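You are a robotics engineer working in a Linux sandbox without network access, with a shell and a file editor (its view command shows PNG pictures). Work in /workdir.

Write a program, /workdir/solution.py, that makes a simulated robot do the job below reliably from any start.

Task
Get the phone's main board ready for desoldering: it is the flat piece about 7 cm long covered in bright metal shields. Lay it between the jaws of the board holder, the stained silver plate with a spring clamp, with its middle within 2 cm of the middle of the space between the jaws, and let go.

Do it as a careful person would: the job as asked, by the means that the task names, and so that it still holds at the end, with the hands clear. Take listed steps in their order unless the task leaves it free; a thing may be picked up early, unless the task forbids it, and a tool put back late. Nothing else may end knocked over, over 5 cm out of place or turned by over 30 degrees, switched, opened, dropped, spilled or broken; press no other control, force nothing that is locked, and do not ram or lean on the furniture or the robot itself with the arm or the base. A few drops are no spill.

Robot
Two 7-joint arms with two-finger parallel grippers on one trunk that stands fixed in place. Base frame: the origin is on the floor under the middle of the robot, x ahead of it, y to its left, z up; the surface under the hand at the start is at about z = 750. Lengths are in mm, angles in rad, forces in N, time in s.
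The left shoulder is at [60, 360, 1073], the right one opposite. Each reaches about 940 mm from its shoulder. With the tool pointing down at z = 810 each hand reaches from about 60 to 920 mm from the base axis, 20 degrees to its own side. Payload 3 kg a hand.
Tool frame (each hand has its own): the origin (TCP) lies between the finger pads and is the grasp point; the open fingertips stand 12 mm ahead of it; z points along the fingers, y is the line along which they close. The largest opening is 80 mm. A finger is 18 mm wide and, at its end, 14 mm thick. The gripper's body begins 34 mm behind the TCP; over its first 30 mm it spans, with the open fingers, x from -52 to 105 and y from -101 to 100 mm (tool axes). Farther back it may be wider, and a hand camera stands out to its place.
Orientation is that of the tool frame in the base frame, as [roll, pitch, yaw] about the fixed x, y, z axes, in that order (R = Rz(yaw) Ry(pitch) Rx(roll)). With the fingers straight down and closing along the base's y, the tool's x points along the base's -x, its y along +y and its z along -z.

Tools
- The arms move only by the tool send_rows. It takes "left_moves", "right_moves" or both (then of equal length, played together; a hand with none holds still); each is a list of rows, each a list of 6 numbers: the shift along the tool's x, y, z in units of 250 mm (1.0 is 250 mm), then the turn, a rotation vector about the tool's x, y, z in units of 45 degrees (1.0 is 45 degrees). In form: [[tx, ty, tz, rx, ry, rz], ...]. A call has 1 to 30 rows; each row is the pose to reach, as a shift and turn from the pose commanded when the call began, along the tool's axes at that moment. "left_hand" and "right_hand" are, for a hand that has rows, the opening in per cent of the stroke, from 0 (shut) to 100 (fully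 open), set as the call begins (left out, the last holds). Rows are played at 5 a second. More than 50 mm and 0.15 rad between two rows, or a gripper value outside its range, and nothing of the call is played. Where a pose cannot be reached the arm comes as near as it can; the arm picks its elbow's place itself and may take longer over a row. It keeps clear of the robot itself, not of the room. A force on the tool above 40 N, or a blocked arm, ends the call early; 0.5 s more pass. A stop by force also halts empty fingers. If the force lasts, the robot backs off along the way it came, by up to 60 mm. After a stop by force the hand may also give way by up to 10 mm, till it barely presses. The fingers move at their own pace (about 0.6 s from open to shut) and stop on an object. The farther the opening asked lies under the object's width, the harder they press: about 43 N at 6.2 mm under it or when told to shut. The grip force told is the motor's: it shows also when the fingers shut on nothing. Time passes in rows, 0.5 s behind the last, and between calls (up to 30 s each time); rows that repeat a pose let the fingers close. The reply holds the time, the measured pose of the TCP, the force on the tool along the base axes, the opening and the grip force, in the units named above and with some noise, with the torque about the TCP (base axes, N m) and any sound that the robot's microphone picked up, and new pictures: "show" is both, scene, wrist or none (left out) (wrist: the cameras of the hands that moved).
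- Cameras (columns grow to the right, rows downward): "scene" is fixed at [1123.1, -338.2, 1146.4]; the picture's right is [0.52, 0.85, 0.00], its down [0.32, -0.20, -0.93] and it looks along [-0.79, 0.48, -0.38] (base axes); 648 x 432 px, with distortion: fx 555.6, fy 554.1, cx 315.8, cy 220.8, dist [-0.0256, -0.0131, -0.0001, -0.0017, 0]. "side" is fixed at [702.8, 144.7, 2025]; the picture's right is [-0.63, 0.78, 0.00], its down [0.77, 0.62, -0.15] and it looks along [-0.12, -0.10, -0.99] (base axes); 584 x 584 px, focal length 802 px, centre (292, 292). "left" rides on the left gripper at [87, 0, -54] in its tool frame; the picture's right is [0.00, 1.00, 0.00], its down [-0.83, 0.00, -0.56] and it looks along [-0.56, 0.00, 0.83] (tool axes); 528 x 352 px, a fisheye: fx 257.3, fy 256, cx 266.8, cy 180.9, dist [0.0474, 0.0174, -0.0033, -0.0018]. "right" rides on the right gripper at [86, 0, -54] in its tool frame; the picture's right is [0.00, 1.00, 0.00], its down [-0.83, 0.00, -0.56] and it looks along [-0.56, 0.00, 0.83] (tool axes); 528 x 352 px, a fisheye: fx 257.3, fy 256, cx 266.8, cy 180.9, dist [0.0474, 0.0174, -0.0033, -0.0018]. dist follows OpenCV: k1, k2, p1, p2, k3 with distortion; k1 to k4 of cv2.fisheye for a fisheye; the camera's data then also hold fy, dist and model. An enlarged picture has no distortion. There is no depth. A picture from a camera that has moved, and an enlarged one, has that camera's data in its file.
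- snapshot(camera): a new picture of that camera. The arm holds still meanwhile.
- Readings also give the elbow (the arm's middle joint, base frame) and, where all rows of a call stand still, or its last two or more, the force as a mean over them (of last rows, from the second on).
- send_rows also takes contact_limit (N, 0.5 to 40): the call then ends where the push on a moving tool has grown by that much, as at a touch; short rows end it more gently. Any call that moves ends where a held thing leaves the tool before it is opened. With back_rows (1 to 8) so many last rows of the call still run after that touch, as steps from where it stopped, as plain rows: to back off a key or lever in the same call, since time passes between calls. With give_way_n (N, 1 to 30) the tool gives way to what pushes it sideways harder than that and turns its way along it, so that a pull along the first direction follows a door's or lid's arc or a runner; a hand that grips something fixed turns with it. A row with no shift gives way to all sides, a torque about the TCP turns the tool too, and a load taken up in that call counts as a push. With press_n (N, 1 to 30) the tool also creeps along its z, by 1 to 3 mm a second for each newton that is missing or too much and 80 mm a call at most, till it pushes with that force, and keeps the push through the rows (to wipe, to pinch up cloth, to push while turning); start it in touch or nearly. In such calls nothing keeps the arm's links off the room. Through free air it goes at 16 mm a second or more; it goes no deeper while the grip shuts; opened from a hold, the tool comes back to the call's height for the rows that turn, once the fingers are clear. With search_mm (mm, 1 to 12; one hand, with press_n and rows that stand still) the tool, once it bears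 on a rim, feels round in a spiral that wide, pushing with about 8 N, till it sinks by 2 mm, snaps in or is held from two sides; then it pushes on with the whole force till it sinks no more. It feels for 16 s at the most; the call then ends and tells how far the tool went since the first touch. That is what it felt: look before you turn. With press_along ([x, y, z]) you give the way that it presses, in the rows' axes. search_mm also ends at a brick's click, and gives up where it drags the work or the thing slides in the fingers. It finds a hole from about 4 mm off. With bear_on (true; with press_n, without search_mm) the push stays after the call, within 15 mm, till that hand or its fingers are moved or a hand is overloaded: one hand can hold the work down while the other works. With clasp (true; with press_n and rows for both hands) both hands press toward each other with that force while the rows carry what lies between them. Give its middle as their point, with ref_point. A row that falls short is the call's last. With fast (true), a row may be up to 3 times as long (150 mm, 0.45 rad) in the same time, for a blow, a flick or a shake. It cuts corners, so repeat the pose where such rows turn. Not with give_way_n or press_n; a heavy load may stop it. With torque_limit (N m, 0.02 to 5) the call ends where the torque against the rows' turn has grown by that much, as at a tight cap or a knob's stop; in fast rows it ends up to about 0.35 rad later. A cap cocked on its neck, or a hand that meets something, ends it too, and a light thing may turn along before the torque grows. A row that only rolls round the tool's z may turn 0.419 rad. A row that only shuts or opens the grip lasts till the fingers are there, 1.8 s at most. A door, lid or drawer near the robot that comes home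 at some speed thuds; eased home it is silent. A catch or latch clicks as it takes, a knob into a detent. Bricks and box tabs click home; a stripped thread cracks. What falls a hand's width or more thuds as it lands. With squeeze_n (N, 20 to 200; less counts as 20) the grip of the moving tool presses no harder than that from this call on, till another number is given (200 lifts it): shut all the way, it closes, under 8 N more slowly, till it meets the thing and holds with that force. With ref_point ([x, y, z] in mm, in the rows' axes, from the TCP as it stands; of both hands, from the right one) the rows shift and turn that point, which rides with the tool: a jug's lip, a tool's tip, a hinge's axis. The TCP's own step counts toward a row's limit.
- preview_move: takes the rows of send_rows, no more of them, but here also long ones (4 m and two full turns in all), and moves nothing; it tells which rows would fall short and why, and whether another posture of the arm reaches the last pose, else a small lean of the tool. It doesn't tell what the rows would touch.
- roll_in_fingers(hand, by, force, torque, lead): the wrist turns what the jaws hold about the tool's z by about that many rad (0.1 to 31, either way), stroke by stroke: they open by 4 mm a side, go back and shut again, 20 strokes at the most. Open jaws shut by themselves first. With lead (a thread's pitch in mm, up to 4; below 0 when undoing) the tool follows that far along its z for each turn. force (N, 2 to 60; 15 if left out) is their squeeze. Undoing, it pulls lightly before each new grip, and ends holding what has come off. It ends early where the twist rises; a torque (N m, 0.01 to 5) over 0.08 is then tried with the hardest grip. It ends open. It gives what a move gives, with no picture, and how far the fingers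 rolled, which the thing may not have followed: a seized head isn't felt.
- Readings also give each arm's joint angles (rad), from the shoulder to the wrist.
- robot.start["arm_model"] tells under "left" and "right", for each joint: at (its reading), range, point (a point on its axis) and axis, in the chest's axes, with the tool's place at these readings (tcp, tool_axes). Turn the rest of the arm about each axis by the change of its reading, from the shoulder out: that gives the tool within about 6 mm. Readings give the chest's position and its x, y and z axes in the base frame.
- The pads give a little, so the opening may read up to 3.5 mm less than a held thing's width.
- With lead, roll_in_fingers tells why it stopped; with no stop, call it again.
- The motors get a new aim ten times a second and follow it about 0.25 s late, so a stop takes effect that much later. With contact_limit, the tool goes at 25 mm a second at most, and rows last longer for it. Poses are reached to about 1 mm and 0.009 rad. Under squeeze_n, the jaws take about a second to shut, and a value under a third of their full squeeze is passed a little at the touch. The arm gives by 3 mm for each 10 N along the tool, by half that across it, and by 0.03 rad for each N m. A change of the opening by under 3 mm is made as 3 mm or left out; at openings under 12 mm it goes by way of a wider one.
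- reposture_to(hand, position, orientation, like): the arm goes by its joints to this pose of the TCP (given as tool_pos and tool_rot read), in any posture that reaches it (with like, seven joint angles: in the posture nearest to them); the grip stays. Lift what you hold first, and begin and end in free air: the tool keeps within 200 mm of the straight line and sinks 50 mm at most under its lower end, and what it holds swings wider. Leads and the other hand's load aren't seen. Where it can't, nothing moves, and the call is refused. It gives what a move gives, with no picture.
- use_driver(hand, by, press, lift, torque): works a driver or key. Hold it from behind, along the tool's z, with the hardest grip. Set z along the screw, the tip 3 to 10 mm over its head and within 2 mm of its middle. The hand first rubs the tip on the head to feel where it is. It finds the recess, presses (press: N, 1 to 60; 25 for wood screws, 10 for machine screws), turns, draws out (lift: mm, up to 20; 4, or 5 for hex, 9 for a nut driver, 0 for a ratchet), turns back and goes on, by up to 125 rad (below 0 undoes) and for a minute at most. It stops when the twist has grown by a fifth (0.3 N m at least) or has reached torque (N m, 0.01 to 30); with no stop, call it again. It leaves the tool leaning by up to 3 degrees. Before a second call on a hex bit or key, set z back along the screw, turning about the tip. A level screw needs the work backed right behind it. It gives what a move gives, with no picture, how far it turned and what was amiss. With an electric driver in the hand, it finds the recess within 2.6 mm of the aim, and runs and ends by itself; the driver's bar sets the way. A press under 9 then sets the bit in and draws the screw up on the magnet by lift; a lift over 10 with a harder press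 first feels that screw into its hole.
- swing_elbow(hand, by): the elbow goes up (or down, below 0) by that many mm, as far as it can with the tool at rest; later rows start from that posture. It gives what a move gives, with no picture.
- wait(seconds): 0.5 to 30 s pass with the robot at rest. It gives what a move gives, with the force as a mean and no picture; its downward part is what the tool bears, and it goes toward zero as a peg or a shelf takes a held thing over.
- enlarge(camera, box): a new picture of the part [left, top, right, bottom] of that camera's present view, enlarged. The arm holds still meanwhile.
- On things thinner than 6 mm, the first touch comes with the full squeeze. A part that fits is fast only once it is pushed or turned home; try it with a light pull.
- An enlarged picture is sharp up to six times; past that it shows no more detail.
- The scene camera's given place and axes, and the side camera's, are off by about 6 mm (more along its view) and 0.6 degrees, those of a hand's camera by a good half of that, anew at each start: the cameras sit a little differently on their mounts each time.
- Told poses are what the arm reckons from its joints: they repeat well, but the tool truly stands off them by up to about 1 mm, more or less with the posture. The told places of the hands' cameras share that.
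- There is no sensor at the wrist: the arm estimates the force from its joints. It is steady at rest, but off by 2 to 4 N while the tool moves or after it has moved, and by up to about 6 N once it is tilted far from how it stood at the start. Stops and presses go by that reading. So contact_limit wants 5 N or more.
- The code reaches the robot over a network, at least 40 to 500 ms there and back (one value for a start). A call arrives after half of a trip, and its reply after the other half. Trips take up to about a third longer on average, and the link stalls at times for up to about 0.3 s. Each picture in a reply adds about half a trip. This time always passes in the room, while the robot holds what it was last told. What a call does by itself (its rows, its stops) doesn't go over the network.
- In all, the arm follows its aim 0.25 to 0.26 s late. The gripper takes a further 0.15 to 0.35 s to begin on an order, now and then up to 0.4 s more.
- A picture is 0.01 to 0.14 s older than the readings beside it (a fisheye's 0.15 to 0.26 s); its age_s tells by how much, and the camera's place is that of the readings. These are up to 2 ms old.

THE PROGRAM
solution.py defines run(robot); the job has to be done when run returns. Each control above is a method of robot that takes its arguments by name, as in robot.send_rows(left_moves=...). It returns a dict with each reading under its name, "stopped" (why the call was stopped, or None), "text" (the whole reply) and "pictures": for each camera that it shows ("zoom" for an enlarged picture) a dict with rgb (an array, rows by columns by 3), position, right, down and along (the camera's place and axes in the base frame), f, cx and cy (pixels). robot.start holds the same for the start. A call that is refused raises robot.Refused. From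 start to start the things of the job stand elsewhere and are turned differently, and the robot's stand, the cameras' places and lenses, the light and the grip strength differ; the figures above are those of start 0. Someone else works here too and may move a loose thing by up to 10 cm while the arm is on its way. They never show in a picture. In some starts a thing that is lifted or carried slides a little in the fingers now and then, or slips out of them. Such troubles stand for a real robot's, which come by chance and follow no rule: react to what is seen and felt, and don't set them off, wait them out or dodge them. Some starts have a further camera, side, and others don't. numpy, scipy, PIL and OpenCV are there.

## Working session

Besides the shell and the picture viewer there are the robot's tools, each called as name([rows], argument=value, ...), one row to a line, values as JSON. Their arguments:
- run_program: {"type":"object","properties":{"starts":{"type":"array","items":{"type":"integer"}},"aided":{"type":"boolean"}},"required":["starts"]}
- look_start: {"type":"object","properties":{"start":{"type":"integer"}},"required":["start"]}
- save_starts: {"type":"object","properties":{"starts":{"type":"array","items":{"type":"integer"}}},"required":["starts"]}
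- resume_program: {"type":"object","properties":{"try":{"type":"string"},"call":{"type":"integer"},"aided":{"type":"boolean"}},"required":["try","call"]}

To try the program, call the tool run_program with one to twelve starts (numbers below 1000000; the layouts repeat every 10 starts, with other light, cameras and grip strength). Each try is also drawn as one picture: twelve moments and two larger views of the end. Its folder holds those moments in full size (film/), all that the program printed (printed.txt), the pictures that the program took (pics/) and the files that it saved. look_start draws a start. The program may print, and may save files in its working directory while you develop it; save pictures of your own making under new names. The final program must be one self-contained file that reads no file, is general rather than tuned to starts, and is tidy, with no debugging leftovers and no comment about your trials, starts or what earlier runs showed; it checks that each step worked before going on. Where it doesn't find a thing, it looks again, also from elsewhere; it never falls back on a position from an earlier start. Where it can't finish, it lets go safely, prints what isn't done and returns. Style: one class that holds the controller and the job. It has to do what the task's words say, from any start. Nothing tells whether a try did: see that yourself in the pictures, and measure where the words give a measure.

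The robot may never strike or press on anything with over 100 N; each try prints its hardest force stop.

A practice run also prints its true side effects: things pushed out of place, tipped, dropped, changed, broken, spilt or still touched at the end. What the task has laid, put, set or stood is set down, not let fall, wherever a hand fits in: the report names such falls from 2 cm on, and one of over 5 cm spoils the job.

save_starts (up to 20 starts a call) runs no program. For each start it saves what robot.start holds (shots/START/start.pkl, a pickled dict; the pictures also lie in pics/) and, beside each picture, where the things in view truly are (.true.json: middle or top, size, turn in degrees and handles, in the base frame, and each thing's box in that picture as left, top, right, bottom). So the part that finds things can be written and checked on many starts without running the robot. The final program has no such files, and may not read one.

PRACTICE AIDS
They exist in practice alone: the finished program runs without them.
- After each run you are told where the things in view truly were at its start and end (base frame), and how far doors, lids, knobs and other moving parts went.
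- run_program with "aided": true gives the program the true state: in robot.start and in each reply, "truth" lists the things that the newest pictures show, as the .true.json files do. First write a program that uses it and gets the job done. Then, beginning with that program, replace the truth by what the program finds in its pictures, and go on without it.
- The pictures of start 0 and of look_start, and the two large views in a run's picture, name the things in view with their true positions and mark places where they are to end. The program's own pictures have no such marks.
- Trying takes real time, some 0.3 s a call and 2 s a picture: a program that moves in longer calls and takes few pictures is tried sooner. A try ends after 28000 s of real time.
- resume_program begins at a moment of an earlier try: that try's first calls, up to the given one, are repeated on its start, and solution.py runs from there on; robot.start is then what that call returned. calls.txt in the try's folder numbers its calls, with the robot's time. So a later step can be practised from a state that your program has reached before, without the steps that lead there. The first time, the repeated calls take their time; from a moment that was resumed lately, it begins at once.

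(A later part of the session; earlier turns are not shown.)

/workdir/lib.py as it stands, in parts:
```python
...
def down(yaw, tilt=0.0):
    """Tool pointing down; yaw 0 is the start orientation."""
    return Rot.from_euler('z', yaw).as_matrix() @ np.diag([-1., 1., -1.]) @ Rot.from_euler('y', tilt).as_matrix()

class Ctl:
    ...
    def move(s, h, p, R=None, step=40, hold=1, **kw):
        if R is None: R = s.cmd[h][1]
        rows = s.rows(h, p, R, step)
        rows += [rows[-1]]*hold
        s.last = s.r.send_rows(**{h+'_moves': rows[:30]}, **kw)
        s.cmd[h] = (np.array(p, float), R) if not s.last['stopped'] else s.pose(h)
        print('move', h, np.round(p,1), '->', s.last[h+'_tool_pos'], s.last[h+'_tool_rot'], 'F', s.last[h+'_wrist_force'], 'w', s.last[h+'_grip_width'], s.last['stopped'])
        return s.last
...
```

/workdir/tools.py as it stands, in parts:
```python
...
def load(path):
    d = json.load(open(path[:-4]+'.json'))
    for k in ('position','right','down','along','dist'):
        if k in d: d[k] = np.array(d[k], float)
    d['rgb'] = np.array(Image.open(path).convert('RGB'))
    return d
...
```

View /workdir/start0/pics/000_side.png

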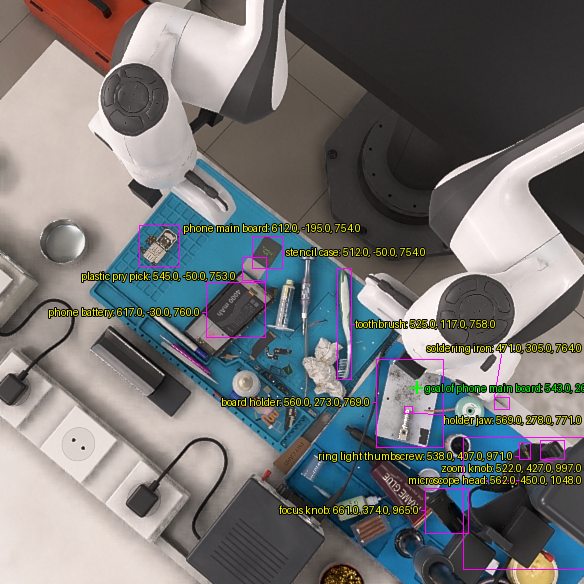

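View /workdir/view/b.png

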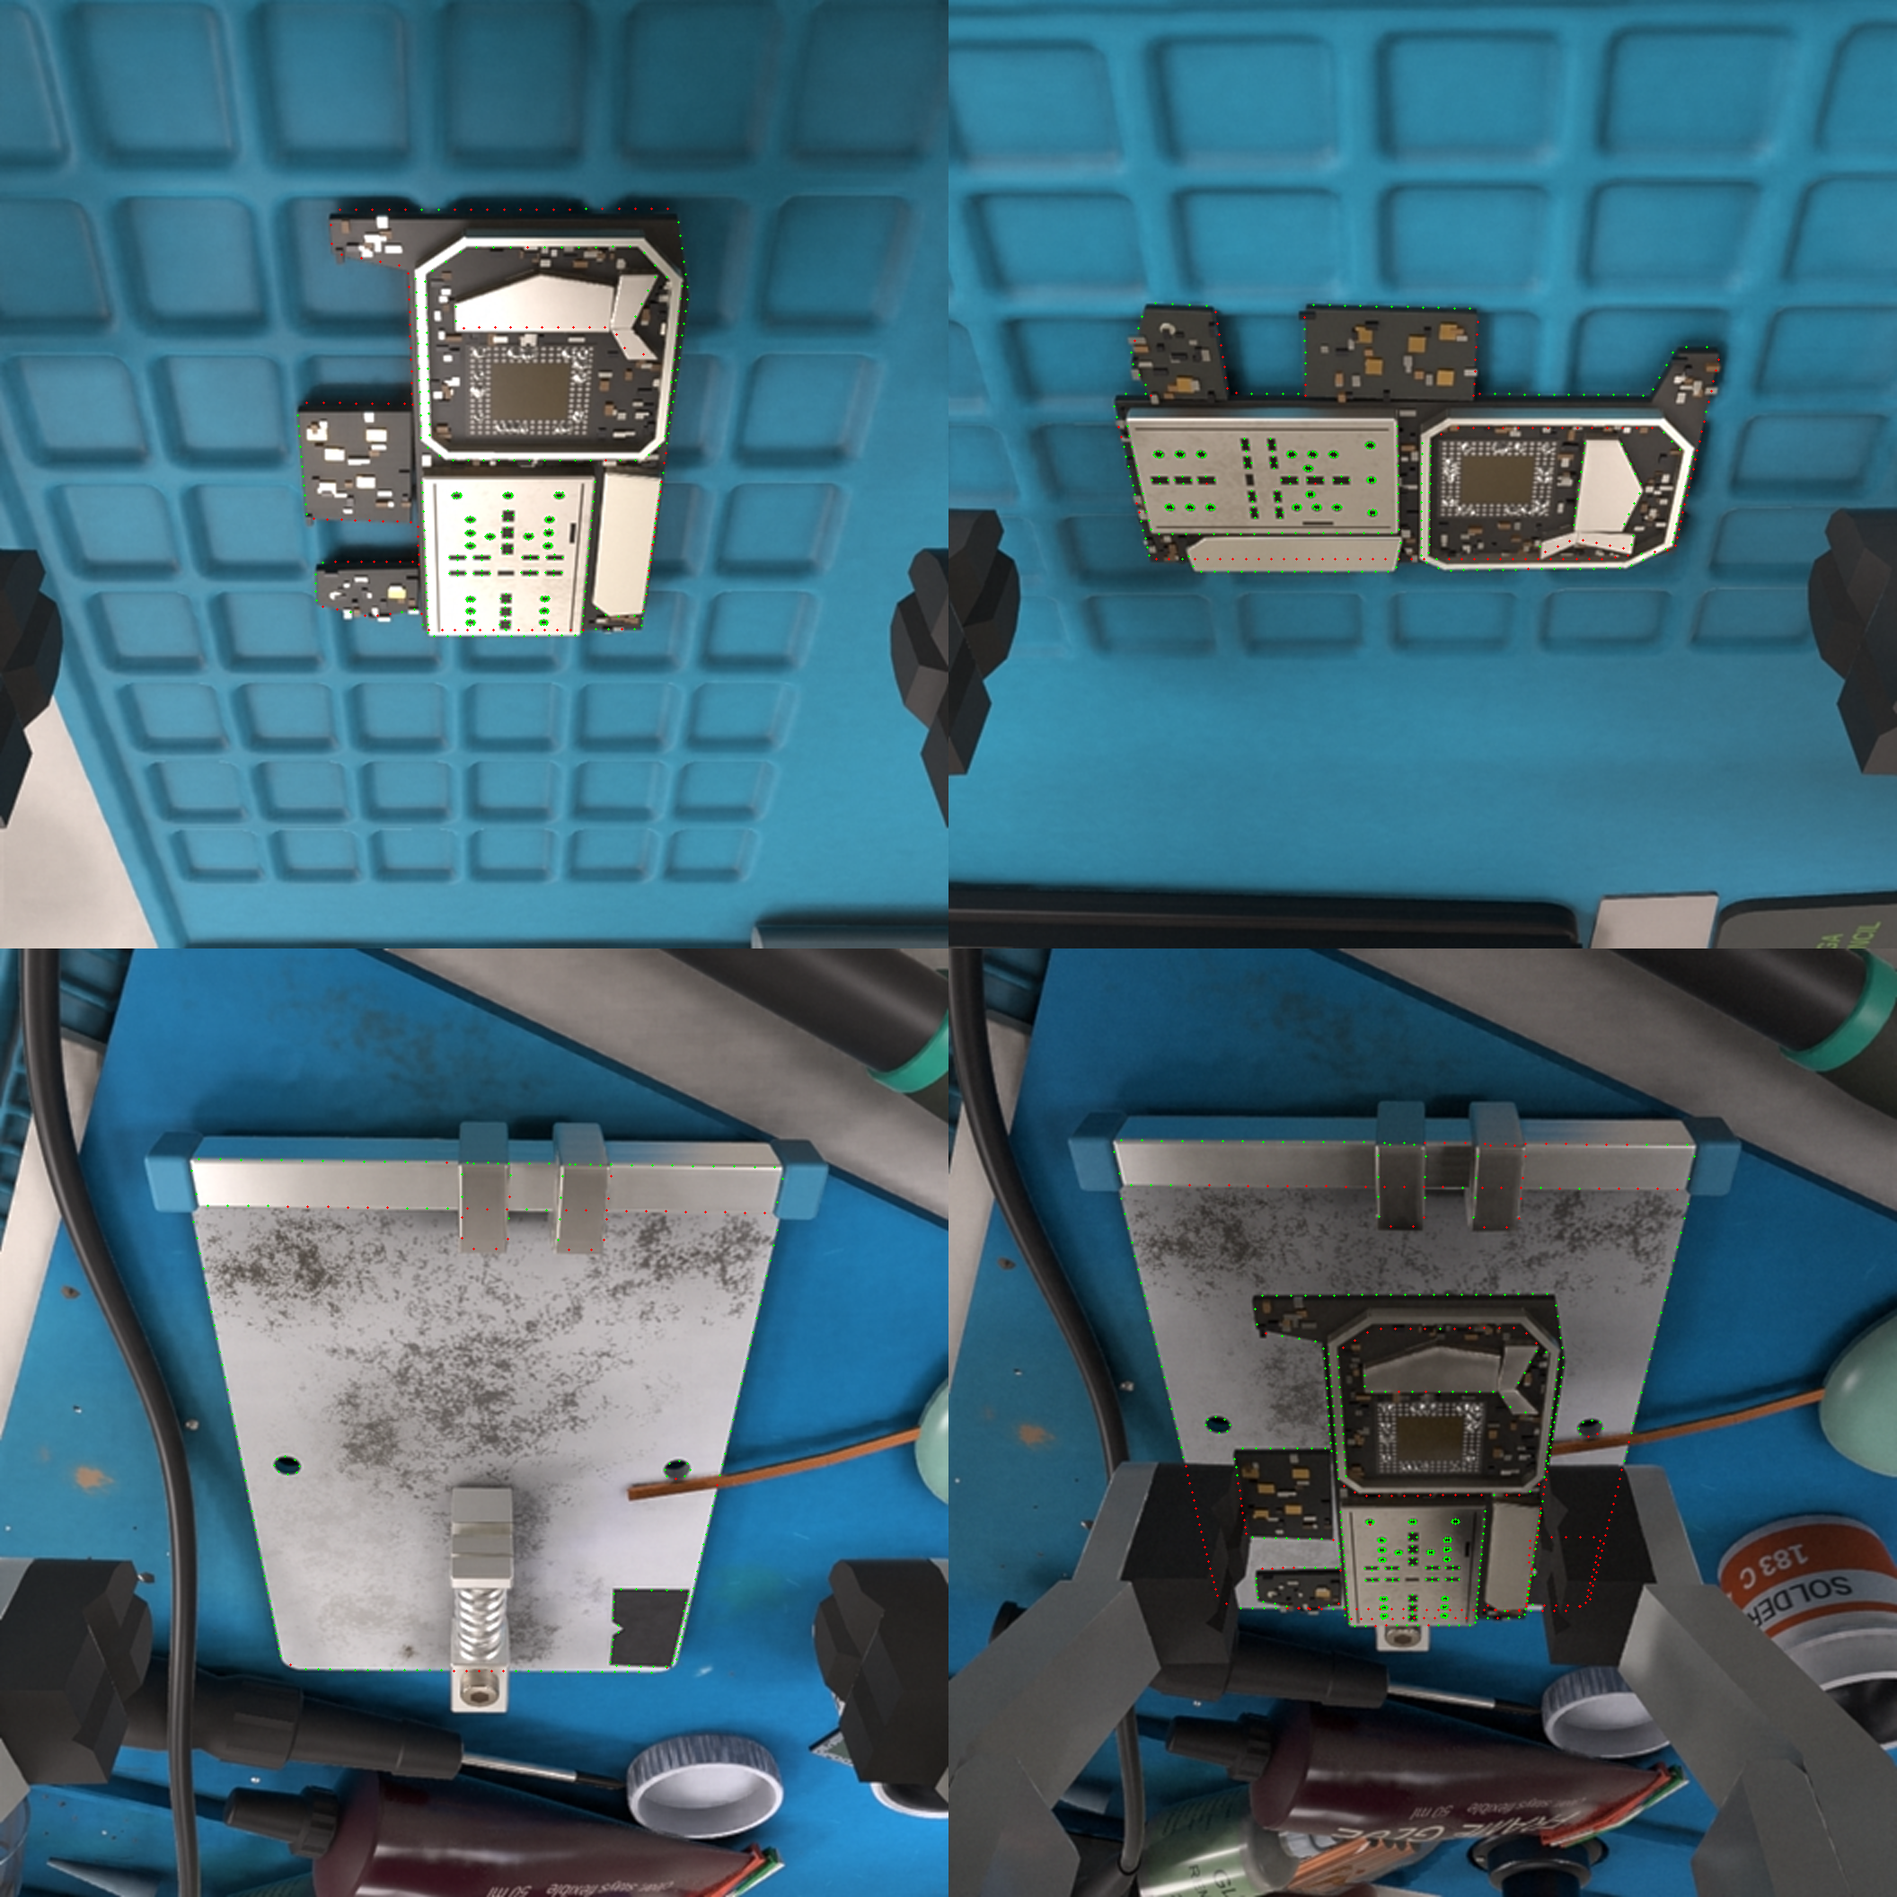

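```bash
cd /workdir && ls runs/007_start3 runs/007_start3/pics runs/006_start3/pics && cat runs/006_start3/calls.txt | cut -c1-200 && cat runs/007_start3/printed.txt | cut -c1-330 && python -c "
import pickle
d=pickle.load(open('shots/0/start.pkl','rb'))
for k,v in d.items():
    if k=='pictures':
        for c,p in v.items(): print(c,{a:(b if a!='rgb' else b.shape) for a,b in p.items()})
    elif k=='text': print(k,v[:100])
    else: print(k,v)
"
```

```text
runs/006_start3/pics:
000_left.json
000_left.png
000_right.json
000_right.png
000_scene.json
000_scene.png
000_side.json
000_side.png
006_right.json
006_right.png
009_right.json
009_right.png
010_right.json
010_right.png
013_right.json
013_right.png
014_right.json
014_right.png
014_scene.json
014_scene.png
015_zoom.json
015_zoom.png
017_right.json
017_right.png
019_right.json
019_right.png
020_right.json
020_right.png
022_zoom.json
022_zoom.png

runs/007_start3:
calls.txt
film
film.png
pics
printed.txt
solution.py

runs/007_start3/pics:
022_right.json
022_right.png
024_right.json
024_right.png
024_scene.json
024_scene.png
025_right.json
025_right.png
025_scene.json
025_scene.png
026_right.json
026_right.png
026_scene.json
026_scene.png
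027_right.json
027_right.png
027_scene.json
027_scene.png
028_right.json
028_right.png
028_scene.json
028_scene.png
029_right.json
029_right.png
029_scene.json
029_scene.png
030_right.json
030_right.png
030_scene.json
030_scene.png
031_right.json
031_right.png
031_scene.json
031_scene.png
032_right.json
032_right.png
032_scene.json
032_scene.png
033_right.json
033_right.png
033_scene.json
033_scene.png
034_right.json
034_right.png
034_scene.json
034_scene.png
035_zoom.json
035_zoom.png
036_right.json
036_right.png
037_zoom.json
037_zoom.png
1 1.6 s send_rows
2 3.3 s send_rows
3 6.0 s send_rows
4 8.7 s send_rows
5 10.5 s send_rows
6 12.4 s send_rows
7 14.1 s send_rows
8 16.6 s send_rows
9 18.4 s send_rows
10 21.6 s send_rows
11 23.5 s send_rows
12 24.3 s enlarge
13 26.1 s send_rows
14 28.7 s send_rows
15 32.0 s send_rows
16 34.3 s send_rows
17 34.9 s enlarge
move right [540.6 208.3 799.6] -> [541.3, 208.8, 799.6] [-3.141, -0.103, -2.685] F [-0.2, -0.2, -0.9] w 38.1 None
  ## above {'centre': [538.0, 206.0, 790.0], 'yaw': -64.0, 'tilt': 6, 'foot_top_z': [785.0, 794.0]} {'centre': [569.0, 228.0, 771.0], 'now': -3.0} {'centre': [560.0, 223.0, 769.0], 'yaw': -64.0, 'tilt': 0, 'foot_top_z': [760.0, 778.0]}
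move right [540.6 208.3 788.6] -> [541.1, 208.3, 789.4] [-3.141, -0.103, -2.685] F [0.7, 0.9, -0.3] w 38.1 None
  ## low {'centre': [538.0, 206.0, 779.0], 'yaw': -64.0, 'tilt': 6, 'foot_top_z': [775.0, 784.0]} {'centre': [569.0, 228.0, 771.0], 'now': -3.0} {'centre': [560.0, 223.0, 769.0], 'yaw': -64.0, 'tilt': 0, 'foot_top_z': [760.0, 778.0]}
move right [545.5 210.7 788.6] -> [545.7, 211.2, 788.4] [-3.142, -0.105, -2.683] F [-1.9, 0.0, -0.8] w 38.1 None
  ## touch {'centre': [543.0, 209.0, 778.0], 'yaw': -64.0, 'tilt': 6, 'foot_top_z': [774.0, 783.0]} {'centre': [569.0, 228.0, 771.0], 'now': -2.7} {'centre': [560.0, 223.0, 769.0], 'yaw': -64.0, 'tilt': 0, 'foot_top_z': [760.0, 778.0]}
move right [545.5 210.7 785.1] -> [546.0, 211.2, 786.5] [3.142, -0.101, -2.684] F [-0.4, -0.9, 0.6] w 38.1 None
  ## press {'centre': [543.0, 209.0, 776.0], 'yaw': -64.0, 'tilt': 6, 'foot_top_z': [772.0, 781.0]} {'centre': [569.0, 228.0, 771.0], 'now': -3.0} {'centre': [560.0, 223.0, 769.0], 'yaw': -64.0, 'tilt': 0, 'foot_top_z': [760.0, 778.0]}
move right [547.8 211.8 785.1] -> [547.6, 211.9, 786.3] [3.142, -0.101, -2.683] F [-1.8, -0.6, 1.8] w 38.1 None
  ## push {'centre': [545.0, 210.0, 776.0], 'yaw': -63.0, 'tilt': 6, 'foot_top_z': [772.0, 781.0]} {'centre': [570.0, 228.0, 771.0], 'now': -1.4} {'centre': [560.0, 223.0, 769.0], 'yaw': -64.0, 'tilt': 0, 'foot_top_z': [760.0, 778.0]}
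move right [550.5 213.1 785.1] -> [550.3, 213.5, 786.4] [-3.141, -0.101, -2.684] F [-0.5, -2.6, 1.4] w 38.1 None
  ## push {'centre': [547.0, 211.0, 776.0], 'yaw': -64.0, 'tilt': 6, 'foot_top_z': [772.0, 781.0]} {'centre': [573.0, 230.0, 771.0], 'now': 1.7} {'centre': [560.0, 223.0, 769.0], 'yaw': -64.0, 'tilt': 0, 'foot_top_z': [760.0, 778.0]}
move right [549.8 212.8 783.7] -> [549.5, 213.4, 785.1] [3.14, -0.054, -2.684] F [-2.8, -1.0, 3.0] w 38.1 None
  ## level {'centre': [547.0, 211.0, 775.0], 'yaw': -64.0, 'tilt': 3, 'foot_top_z': [772.0, 778.0]} {'centre': [573.0, 230.0, 771.0], 'now': 1.5} {'centre': [560.0, 223.0, 769.0], 'yaw': -64.0, 'tilt': 0, 'foot_top_z': [760.0, 778.0]}
move right [549.2 212.5 782.7] -> [549.1, 213.0, 783.7] [-3.14, -0.003, -2.683] F [-2.5, -1.8, 3.8] w 38.1 None
  ## level {'centre': [547.0, 211.0, 774.0], 'yaw': -64.0, 'tilt': 1, 'foot_top_z': [772.0, 775.0]} {'centre': [573.0, 230.0, 771.0], 'now': 1.5} {'centre': [560.0, 223.0, 769.0], 'yaw': -64.0, 'tilt': 0, 'foot_top_z': [760.0, 778.0]}
move right [547.4 211.6 783. ] -> [547.8, 212.1, 784.0] [-3.138, -0.004, -2.684] F [0.2, -1.7, -0.1] w 38.1 None
  ## back {'centre': [546.0, 210.0, 774.0], 'yaw': -64.0, 'tilt': 1, 'foot_top_z': [772.0, 775.0]} {'centre': [572.0, 229.0, 771.0], 'now': 0.2} {'centre': [560.0, 223.0, 769.0], 'yaw': -64.0, 'tilt': 0, 'foot_top_z': [760.0, 778.0]}
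move right [547.4 211.6 783. ] -> [547.8, 212.2, 784.0] [-3.138, -0.004, -2.684] F [0.8, -0.6, -0.7] w 49.3 None
  ## open {'centre': [546.0, 210.0, 774.0], 'yaw': -64.0, 'tilt': 0, 'foot_top_z': [772.0, 775.0]} {'centre': [572.0, 229.0, 771.0], 'now': 0.1} {'centre': [560.0, 223.0, 769.0], 'yaw': -64.0, 'tilt': 0, 'foot_top_z': [760.0, 778.0]}
move right [547.4 211.6 821.7] -> [547.9, 212.3, 822.0] [-3.138, -0.004, -2.684] F [-1.3, 0.1, -1.0] w 49.3 None
  ## up {'centre': [546.0, 210.0, 774.0], 'yaw': -64.0, 'tilt': 0, 'foot_top_z': [772.0, 775.0]} {'centre': [572.0, 229.0, 771.0], 'now': 0.1} {'centre': [560.0, 223.0, 769.0], 'yaw': -64.0, 'tilt': 0, 'foot_top_z': [760.0, 778.0]}
move right [553. 195. 820.] -> [553.7, 195.0, 820.3] [3.136, 0.501, -1.119] F [2.0, -0.1, -1.3] w 49.3 None
  ##  {'centre': [546.0, 210.0, 774.0], 'yaw': -64.0, 'tilt': 0, 'foot_top_z': [772.0, 775.0]} {'centre': [572.0, 229.0, 771.0], 'now': 0.1} {'centre': [560.0, 223.0, 769.0], 'yaw': -64.0, 'tilt': 0, 'foot_top_z': [760.0, 778.0]}
stopped None
text time: 0.0
left_tool_pos: [515.6, 216.3, 1014.4]
left_tool_rot: [3.141, 0.0, 3.141]
left_wrist_force:
time 0.0
left_tool_pos [515.6, 216.3, 1014.4]
left_tool_rot [3.141, 0.0, 3.141]
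left_wrist_force [0.0, 0.0, 0.0]
left_moment [0.0, 0.0, 0.0]
left_grip_width 80.0
left_grasp_force 0.0
left_joint angles [0.213, -0.138, 0.093, 2.384, 0.016, 0.894, 0.293]
left_elbow [96.1, 344.8, 1397.1]
right_tool_pos [547.9, -175.1, 979.3]
right_tool_rot [-3.141, 0.0, -3.142]
right_wrist_force [0.0, 0.0, 0.0]
right_moment [0.0, 0.0, 0.0]
right_grip_width 80.0
right_grasp_force 0.0
right_joint angles [0.276, 0.04, 0.086, 2.272, -0.005, 0.829, 0.367]
right_elbow [149.2, -326.9, 1384.8]
chest position [-0.1, -0.1, 1073.0]
chest axes [[1.0, -0.0002, 0.0], [0.0002, 1.0, 0.0], [0.0, 0.0, 1.0]]
scene {'position': array([1123.1, -338.2, 1146.4]), 'right': array([0.5215, 0.8532, 0.    ]), 'down': array([ 0.324 , -0.1981, -0.9251]), 'along': array([-0.7893,  0.4825, -0.3798]), 'f': 555.6, 'cx': 315.8, 'cy': 220.8, 'fy': 554.1, 'dist': array([-0.0256, -0.0131, -0.0001, -0.0017,  0.    ]), 'model': 'radial', 'age_s': 0.085, 'rgb': (432, 648, 3)}
right {'position': array([ 462.4, -175.2, 1032.6]), 'right': array([ 0.0011,  1.    , -0.0011]), 'down': array([ 8.262e-01, -4.000e-04,  5.633e-01]), 'along': array([ 0.5633, -0.0015, -0.8262]), 'f': 257.3, 'cx': 266.8, 'cy': 180.9, 'fy': 256.0, 'dist': array([ 0.0474,  0.0174, -0.0033, -0.0018]), 'model': 'fisheye', 'age_s': 0.184, 'rgb': (352, 528, 3)}
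left {'position': array([ 428.5,  216.3, 1067.4]), 'right': array([ 1.e-03,  1.e+00, -5.e-04]), 'down': array([ 8.259e-01, -5.000e-04,  5.639e-01]), 'along': array([ 0.5639, -0.001 , -0.8259]), 'f': 257.3, 'cx': 266.8, 'cy': 180.9, 'fy': 256.0, 'dist': array([ 0.0474,  0.0174, -0.0033, -0.0018]), 'model': 'fisheye', 'age_s': 0.236, 'rgb': (352, 528, 3)}
side {'position': array([ 702.8,  144.7, 2025. ]), 'right': array([-0.6307,  0.776 ,  0.    ]), 'down': array([ 0.7667,  0.6231, -0.1545]), 'along': array([-0.1199, -0.0974, -0.988 ]), 'f': 802.3, 'cx': 292.0, 'cy': 292.0, 'age_s': 0.053, 'rgb': (584, 584, 3)}
arm_model {'left': {'at': [0.21258, -0.13753, 0.0918, 2.38447, 0.01623, 0.89396, 0.29339], 'range': [[-2.86234, 2.86234], [-1.72788, 1.72788], [-2.86234, 2.86234], [0.10472, 3.03687], [-2.86234, 2.86234], [-0.57596, 3.12414], [-3.64774, 2.07694]], 'point': [[60.0, 360.0, 0.0], [60.0, 360.0, 0.0], [17.7, 369.1, 313.0], [95.6, 344.6, 324.3], [431.3, 241.8, 148.1], [431.3, 241.8, 148.1], [515.5, 216.3, 41.2]], 'axis': [[0.0, 0.0, -1.0], [0.2109, 0.9775, 0.0], [0.134, -0.0289, -0.9906], [0.2988, 0.9542, 0.0126], [-0.7464, 0.2255, 0.6262], [0.2891, 0.9573, 0.0], [-0.0002, 0.0001, 1.0]], 'slides': [False, False, False, False, False, False, False], 'tcp': [515.6, 216.3, -58.8], 'tool_axes': [[-1.0, -0.0001, -0.0002], [-0.0001, 1.0, -0.0001], [0.0002, -0.0001, -1.0]]}, 'right': {'at': [0.27629, 0.04067, 0.08639, 2.27294, -0.00524, 0.82886, 0.36617], 'range': [[-2.86234, 2.86234], [-1.72788, 1.72788], [-2.86234, 2.86234], [0.10472, 3.03687], [-2.86234, 2.86234], [-0.57596, 3.12414], [-3.64774, 2.07694]], 'point': [[60.0, -360.0, 0.0], [60.0, -360.0, 0.0], [72.3, -356.5, 315.7], [149.4, -327.3, 312.4], [465.8, -206.5, 113.5], [465.8, -206.5, 113.5], [547.9, -175.0, 6.4]], 'axis':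 [[0.0, 0.0, 1.0], [-0.2728, 0.9621, 0.0], [0.039, 0.0111, 0.9992], [-0.3547, 0.935, 0.0035], [0.6879, 0.2635, -0.6762], [-0.3581, 0.9337, -0.0004], [-0.0004, -0.0006, -1.0]], 'slides': [False, False, False, False, False, False, False], 'tcp': [547.9, -175.1, -93.6], 'tool_axes': [[-1.0, 0.0, 0.0004], [0.0, 1.0, -0.0006], [-0.0004, -0.0006, -1.0]]}}
```

```bash
cd /workdir && python -c "
import pickle
for s in range(20):
    d=pickle.load(open(f'shots/{s}/start.pkl','rb'))
    print(s,d['left_tool_pos'],d['left_tool_rot'][2],d['right_tool_pos'],d['right_tool_rot'][2],d['chest position'],list(d['pictures']), d['pictures']['left']['rgb'].shape, round(d['pictures']['left']['f']))
"
cat > body.py <<'E'
def run(robot):
    c = Ctl(robot)
    c.move('right', [500, -260, 960], down(0))
    c.move('right', [900, -360, 960], down(0)); print(c.last['text'][:400])
    c.move('right', [600, -360, 960], down(0))
    c.move('right', [500, -260, 960], down(0))
    c.move('right', [285, -420, 1000], down(0))
    r = robot.preview_move(right_moves=[[-3,0,0,0,0,0]]); print({k:v for k,v in r.items() if k!='pictures'})
    r = robot.enlarge(camera='right', box=[0,0,200,100]); z=r['pictures']['zoom']; print({k:(v if k!='rgb' else v.shape) for k,v in z.items()}, list(r))
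    r = robot.snapshot(camera='right'); print(list(r), list(r['pictures']))
E
cat lib.py body.py > solution.py
```

```text
0 [515.6, 216.3, 1014.4] 3.141 [547.9, -175.1, 979.3] -3.142 [-0.1, -0.1, 1073.0] ['scene', 'right', 'left', 'side'] (352, 528, 3) 257
1 [604.6, 205.4, 1026.6] 3.14 [475.8, -215.8, 975.3] -3.142 [0.0, 0.0, 1073.0] ['scene', 'right', 'left', 'side'] (352, 528, 3) 257
2 [497.2, 240.4, 958.3] -3.141 [494.3, -183.7, 971.2] 3.142 [0.0, -0.1, 1073.0] ['scene', 'right', 'left', 'side'] (352, 528, 3) 257
3 [579.3, 205.4, 1025.0] 3.141 [585.9, -294.6, 1022.1] -3.14 [-0.1, 0.1, 1073.0] ['scene', 'right', 'left', 'side'] (352, 528, 3) 257
4 [669.8, 194.7, 954.4] -3.142 [482.8, -236.0, 984.3] -3.14 [-0.0, 0.0, 1072.8] ['scene', 'right', 'left', 'side'] (352, 528, 3) 257
5 [440.4, 204.7, 968.7] -3.14 [491.6, -193.3, 979.6] 3.141 [-0.1, 0.0, 1073.1] ['scene', 'right', 'left', 'side'] (352, 528, 3) 257
6 [454.8, 168.8, 970.1] 3.14 [610.0, -300.2, 1045.8] 3.141 [0.0, 0.2, 1073.1] ['scene', 'right', 'left', 'side'] (352, 528, 3) 257
7 [497.6, 136.0, 1029.7] -3.14 [600.1, -328.7, 1055.0] -3.141 [-0.4, -0.2, 1073.1] ['scene', 'right', 'left', 'side'] (352, 528, 3) 257
8 [616.7, 225.9, 1056.6] -3.141 [486.5, -181.6, 995.1] 3.14 [0.1, -0.0, 1073.1] ['scene', 'right', 'left', 'side'] (352, 528, 3) 257
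9 [477.3, 318.2, 959.3] -3.14 [571.2, -165.4, 1047.7] 3.142 [0.1, -0.1, 1073.1] ['scene', 'right', 'left', 'side'] (352, 528, 3) 257
10 [644.7, 249.5, 1023.3] 3.141 [605.3, -199.2, 994.3] -3.142 [-0.1, 0.0, 1072.9] ['scene', 'right', 'left', 'side'] (352, 528, 3) 257
11 [497.5, 144.4, 984.4] -3.142 [574.0, -280.6, 1057.7] 3.14 [0.0, 0.0, 1073.0] ['scene', 'right', 'left', 'side'] (352, 528, 3) 257
12 [569.5, 231.0, 1022.1] -3.141 [493.5, -150.1, 953.0] -3.142 [-0.2, 0.2, 1072.9] ['scene', 'right', 'left', 'side'] (352, 528, 3) 257
13 [621.6, 241.8, 1056.3] -3.141 [489.5, -187.4, 998.8] -3.14 [-0.1, 0.0, 1072.8] ['scene', 'right', 'left', 'side'] (352, 528, 3) 257
14 [597.4, 204.1, 961.2] 3.141 [531.4, -252.3, 980.5] -3.141 [-0.1, 0.1, 1072.6] ['scene', 'right', 'left', 'side'] (352, 528, 3) 257
15 [513.3, 142.6, 1009.0] 3.142 [544.8, -301.9, 1047.4] -3.142 [-0.1, 0.1, 1072.9] ['scene', 'right', 'left', 'side'] (352, 528, 3) 257
16 [458.7, 158.5, 1001.2] 3.138 [453.9, -259.3, 1050.0] 3.142 [0.0, 0.1, 1073.0] ['scene', 'right', 'left', 'side'] (352, 528, 3) 257
17 [592.9, 176.6, 977.5] -3.142 [534.2, -269.2, 980.8] -3.141 [0.0, 0.1, 1073.0] ['scene', 'right', 'left', 'side'] (352, 528, 3) 257
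18 [432.7, 219.5, 977.5] 3.142 [511.5, -237.5, 976.1] 3.141 [-0.1, 0.1, 1072.9] ['scene', 'right', 'left', 'side'] (352, 528, 3) 257
19 [502.3, 250.4, 1055.9] 3.142 [528.6, -217.3, 1022.2] 3.141 [0.0, 0.1, 1072.7] ['scene', 'right', 'left', 'side'] (352, 528, 3) 257
```

run_program(starts=[0], aided=true)

```text
start 0: the program ran to its end; ended at 15 s after 8 calls; force stops 0; side effects: none; picture: runs/008_start0/film.png
truly, at the start (base frame, mm): phone main board middle [612.0, -195.0, 754.0], turned -90.0 degrees; holder jaws top [543.0, 265.0, 772.0], turned -64.0 degrees; ring light thumbscrew middle [538.0, 407.0, 971.0], turned to -0.0 degrees (shut 0.0, open 360.0); zoom knob middle [522.0, 427.0, 997.0], turned to 0.0 degrees (shut 0.0, open 270.0); focus knob middle [661.0, 374.0, 965.0], turned to -0.2 degrees (shut -300.0, open 300.0); microscope head middle [562.0, 450.0, 1048.0], slid to -0.0 (shut -20.0, open 20.0); holder jaw middle [569.0, 278.0, 771.0], slid to -3.0 (shut -3.0, open 8.0); board holder middle [560.0, 273.0, 769.0], turned -64.0 degrees; plastic pry pick middle [545.0, -50.0, 753.0], turned -90.0 degrees; stencil case middle [512.0, -50.0, 754.0], turned -90.0 degrees; soldering iron middle [471.0, 305.0, 764.0], turned 180.0 degrees; copper wick end middle [550.0, 306.0, 765.0], turned to 0.0 degrees (shut -60.0, open 60.0); copper wick middle middle [540.0, 319.0, 764.0], turned to 0.2 degrees (shut -60.0, open 60.0); phone battery middle [617.0, -30.0, 760.0], turned -91.0 degrees; toothbrush middle [525.0, 117.0, 758.0], turned 129.0 degrees; copper wick root middle [528.0, 331.0, 763.0], turned to 2.2 degrees (shut -60.0, open 60.0)
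truly, at the end (base frame, mm): phone main board middle [612.0, -195.0, 754.0], turned -90.0 degrees; holder jaws top [543.0, 265.0, 772.0], turned -64.0 degrees; ring light thumbscrew middle [538.0, 407.0, 971.0], turned to -0.0 degrees (shut 0.0, open 360.0); zoom knob middle [522.0, 427.0, 997.0], turned to 0.0 degrees (shut 0.0, open 270.0); focus knob middle [661.0, 374.0, 965.0], turned to -0.2 degrees (shut -300.0, open 300.0); microscope head middle [562.0, 450.0, 1048.0], slid to -0.0 (shut -20.0, open 20.0); holder jaw middle [569.0, 278.0, 771.0], slid to -3.0 (shut -3.0, open 8.0); board holder middle [560.0, 273.0, 769.0], turned -64.0 degrees; soldering iron middle [471.0, 305.0, 764.0], turned 180.0 degrees; toothbrush middle [525.0, 117.0, 758.0], turned 129.0 degrees; crumpled tissue middle [600.0, 140.0, 760.0]; alcohol bottle cap middle [697.0, 62.0, 868.0], turned -138.0 degrees; black screwdriver middle [644.0, 284.0, 768.0], turned -174.0 degrees; solder wick spool middle [511.0, 355.0, 764.0], turned -90.0 degrees; glue tube cap middle [666.0, 276.0, 776.0], turned 174.0 degrees; solder paste jar middle [566.0, 370.0, 775.0], turned 10.0 degrees
truly, parts that move: ring light thumbscrew turns from 0 (shut) to 360 (open) degrees: -0 at the start, -0 to -0 on the way, -0 at the end; zoom knob turns from 0 (shut) to 270 (open) degrees: 0 at the start, 0 to 0 on the way, 0 at the end; focus knob turns from -300 (shut) to 300 (open) degrees: -0.2 at the start, -0.2 to -0.2 on the way, -0.2 at the end; microscope head slides from -20 (shut) to 20 (open) mm: -0 at the start, -0 to -0 on the way, -0 at the end; holder jaw slides from -3 (shut) to 8 (open) mm: -3 at the start, -3 to -3 on the way, -3 at the end; copper wick end turns from -60 (shut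) to 60 (open) degrees: 0 at the start, 0 to 0 on the way, 0 at the end; copper wick middle turns from -60 (shut) to 60 (open) degrees: 0.2 at the start, 0.2 to 0.2 on the way, 0.2 at the end; copper wick root turns from -60 (shut) to 60 (open) degrees: 2.2 at the start, 2.2 to 2.2 on the way, 2.2 at the end
0.28, 0.96, 0.0], 'pivot': [525.0, 437.0, 997.0], 'now': 0.0, 'shut_open': [0.0, 270.0]}, {'name': 'focus knob', 'centre': [661.0, 374.0, 965.0], 'handles': [[659.0, 361.0, 965.0]], 'moves': 'turns', 'axis': [-0.2, -0.98, 0.0], 'pivot': [667.0, 400.0, 965.0], 'now': -0.2, 'shut_open': [-300.0, 300.0]}, {'name': 'microscope head', 'centre': [562.0, 450.0, 1048.0], 'moves': 'slides', 'axis': [0.0, 0.0, 1.0], 'now': -0.0, 'shut_open': [-20.0, 20.0]}, {'name': 'holder jaw', 'centre': [569.0, 278.0, 771.0], 'handles': [[570.0, 278.0, 778.0]], 'moves': 'slides', 'axis': [0.9, 0.43, 0.0], 'now': -3.0, 'shut_open': [-3.0, 8.0]}, {'name': 'board holder', 'centre': [560.0, 273.0, 769.0], 'size': [85.0, 122.0, 18.0], 'yaw': -64.0, 'tilt': 0, 'foot_top_z': [760.0, 778.0]}, {'name': 'soldering iron', 'centre': [471.0, 305.0, 764.0], 'size': [16.0, 16.0, 187.0], 'yaw': 180.0, 'tilt': 91, 'foot_top_z': [755.0, 774.0]}, {'name': 'copper wick end', 'centre': [550.0, 306.0, 765.0], 'moves': 'turns', 'axis': [-0.81, -0.59, -0.01], 'pivot': [545.0, 313.0, 764.0], 'now': 0.0, 'shut_open': [-60.0, 60.0]}, {'name': 'copper wick middle', 'centre': [540.0, 319.0, 764.0], 'moves': 'turns', 'axis': [-0.74, -0.67, 0.0], 'pivot': [534.0, 325.0, 764.0], 'now': 0.2, 'shut_open': [-60.0, 60.0]}, {'name': 'toothbrush', 'centre': [525.0, 117.0, 758.0], 'size': [23.0, 11.0, 176.0], 'yaw': 129.0, 'tilt': 90, 'foot_top_z': [751.0, 765.0]}, {'name': 'copper wick root', 'centre': [528.0, 331.0, 763.0], 'moves':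 'turns', 'axis': [-0.67, -0.74, 0.0], 'pivot': [522.0, 336.0, 763.0], 'now': 2.2, 'shut_open': [-60.0, 60.0]}, {'name': 'crumpled tissue', 'centre': [600.0, 140.0, 760.0], 'corners': [[629.0, 157.0, 760.0], [617.0, 189.0, 757.0], [557.0, 130.0, 754.0], [608.0, 105.0, 761.0]], 'top_z': 770.0}, {'name': 'alcohol bottle cap', 'centre': [697.0, 62.0, 868.0], 'size': [25.0, 24.0, 40.0], 'yaw': -138.0, 'tilt': 0, 'foot_top_z': [848.0, 888.0]}, {'name': 'black screwdriver', 'centre': [644.0, 284.0, 768.0], 'size': [17.0, 17.0, 129.0], 'yaw': -174.0, 'tilt': 89, 'foot_top_z': [758.0, 777.0]}]}
{'position': array([ 184.7, -393.8, 1049.6]), 'right': array([ 2.5e-03,  1.0e+00, -5.0e-04]), 'down': array([ 0.8265, -0.0018,  0.563 ]), 'along': array([ 0.563 , -0.0019, -0.8265]), 'f': 282.0, 'cx': 604.6, 'cy': 604.6, 'age_s': 0.168, 'rgb': (528, 528, 3)} ['stopped', 'text', '1.10 times; it has an f, cx and cy of its own', 'truth', 'pictures']
['stopped', 'text', 'taken', 'truth', 'pictures'] ['right']
```

```bash
cd /workdir && cut -c1-420 runs/008_start0/printed.txt
```

```text
move right [ 500 -260  960] -> [499.5, -259.8, 960.2] [-3.141, 0.0, -3.142] F [0.2, 1.0, 0.9] w 80.0 None
move right [ 900 -360  960] -> [861.3, -351.2, 959.9] [-3.141, 0.002, -3.142] F [0.5, -0.1, 0.0] w 80.0 None
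time: 5.0
left_tool_pos: [515.6, 216.5, 1014.4]
left_tool_rot: [3.141, 0.0, 3.141]
left_wrist_force: [-0.5, -0.2, -1.4]
left_moment: [-0.08, -0.07, -0.01]
left_grip_width: 80.0
left_grasp_force: 0.1
left_joint angles: [0.213, -0.138, 0.093, 2.384, 0.016, 0.894, 0.293]
left_elbow: [95.9, 345.2, 1397.0]
right_tool_pos: [861.3, -351.2, 959.9]
right_tool_rot: [-3.141, 0.002, -3.142]
right_wrist_force:
move right [ 600 -360  960] -> [561.1, -350.7, 959.7] [-3.141, 0.002, -3.142] F [-1.0, 0.8, 0.1] w 80.0 None
move right [ 500 -260  960] -> [461.1, -251.0, 958.9] [-3.14, 0.0, -3.142] F [0.6, -0.4, 0.4] w 80.0 None
move right [ 285 -420 1000] -> [270.4, -393.9, 996.0] [-3.14, 0.002, -3.142] F [0.2, -0.1, -0.1] w 80.0 None
{'stopped': None, 'text': 'right hand would fall short: row 1 (row 1: joint 1 at its end (1 is at the shoulder); short by 168.0 mm and 0.0 rad; no clear posture reaches the last pose from here)', 'right hand would fall short': 'row 1 (row 1: joint 1 at its end (1 is at the shoulder); short by 168.0 mm and 0.0 rad; no clear posture reaches the last pose from here)', 'truth': [{'name': 'phone main board', 'centre': [61
{'position': array([ 184.7, -393.8, 1049.6]), 'right': array([ 2.5e-03,  1.0e+00, -5.0e-04]), 'down': array([ 0.8265, -0.0018,  0.563 ]), 'along': array([ 0.563 , -0.0019, -0.8265]), 'f': 282.0, 'cx': 604.6, 'cy': 604.6, 'age_s': 0.168, 'rgb': (528, 528, 3)} ['stopped', 'text', '1.10 times; it has an f, cx and cy of its own', 'truth', 'pictures']
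['stopped', 'text', 'taken', 'truth', 'pictures'] ['right']
```

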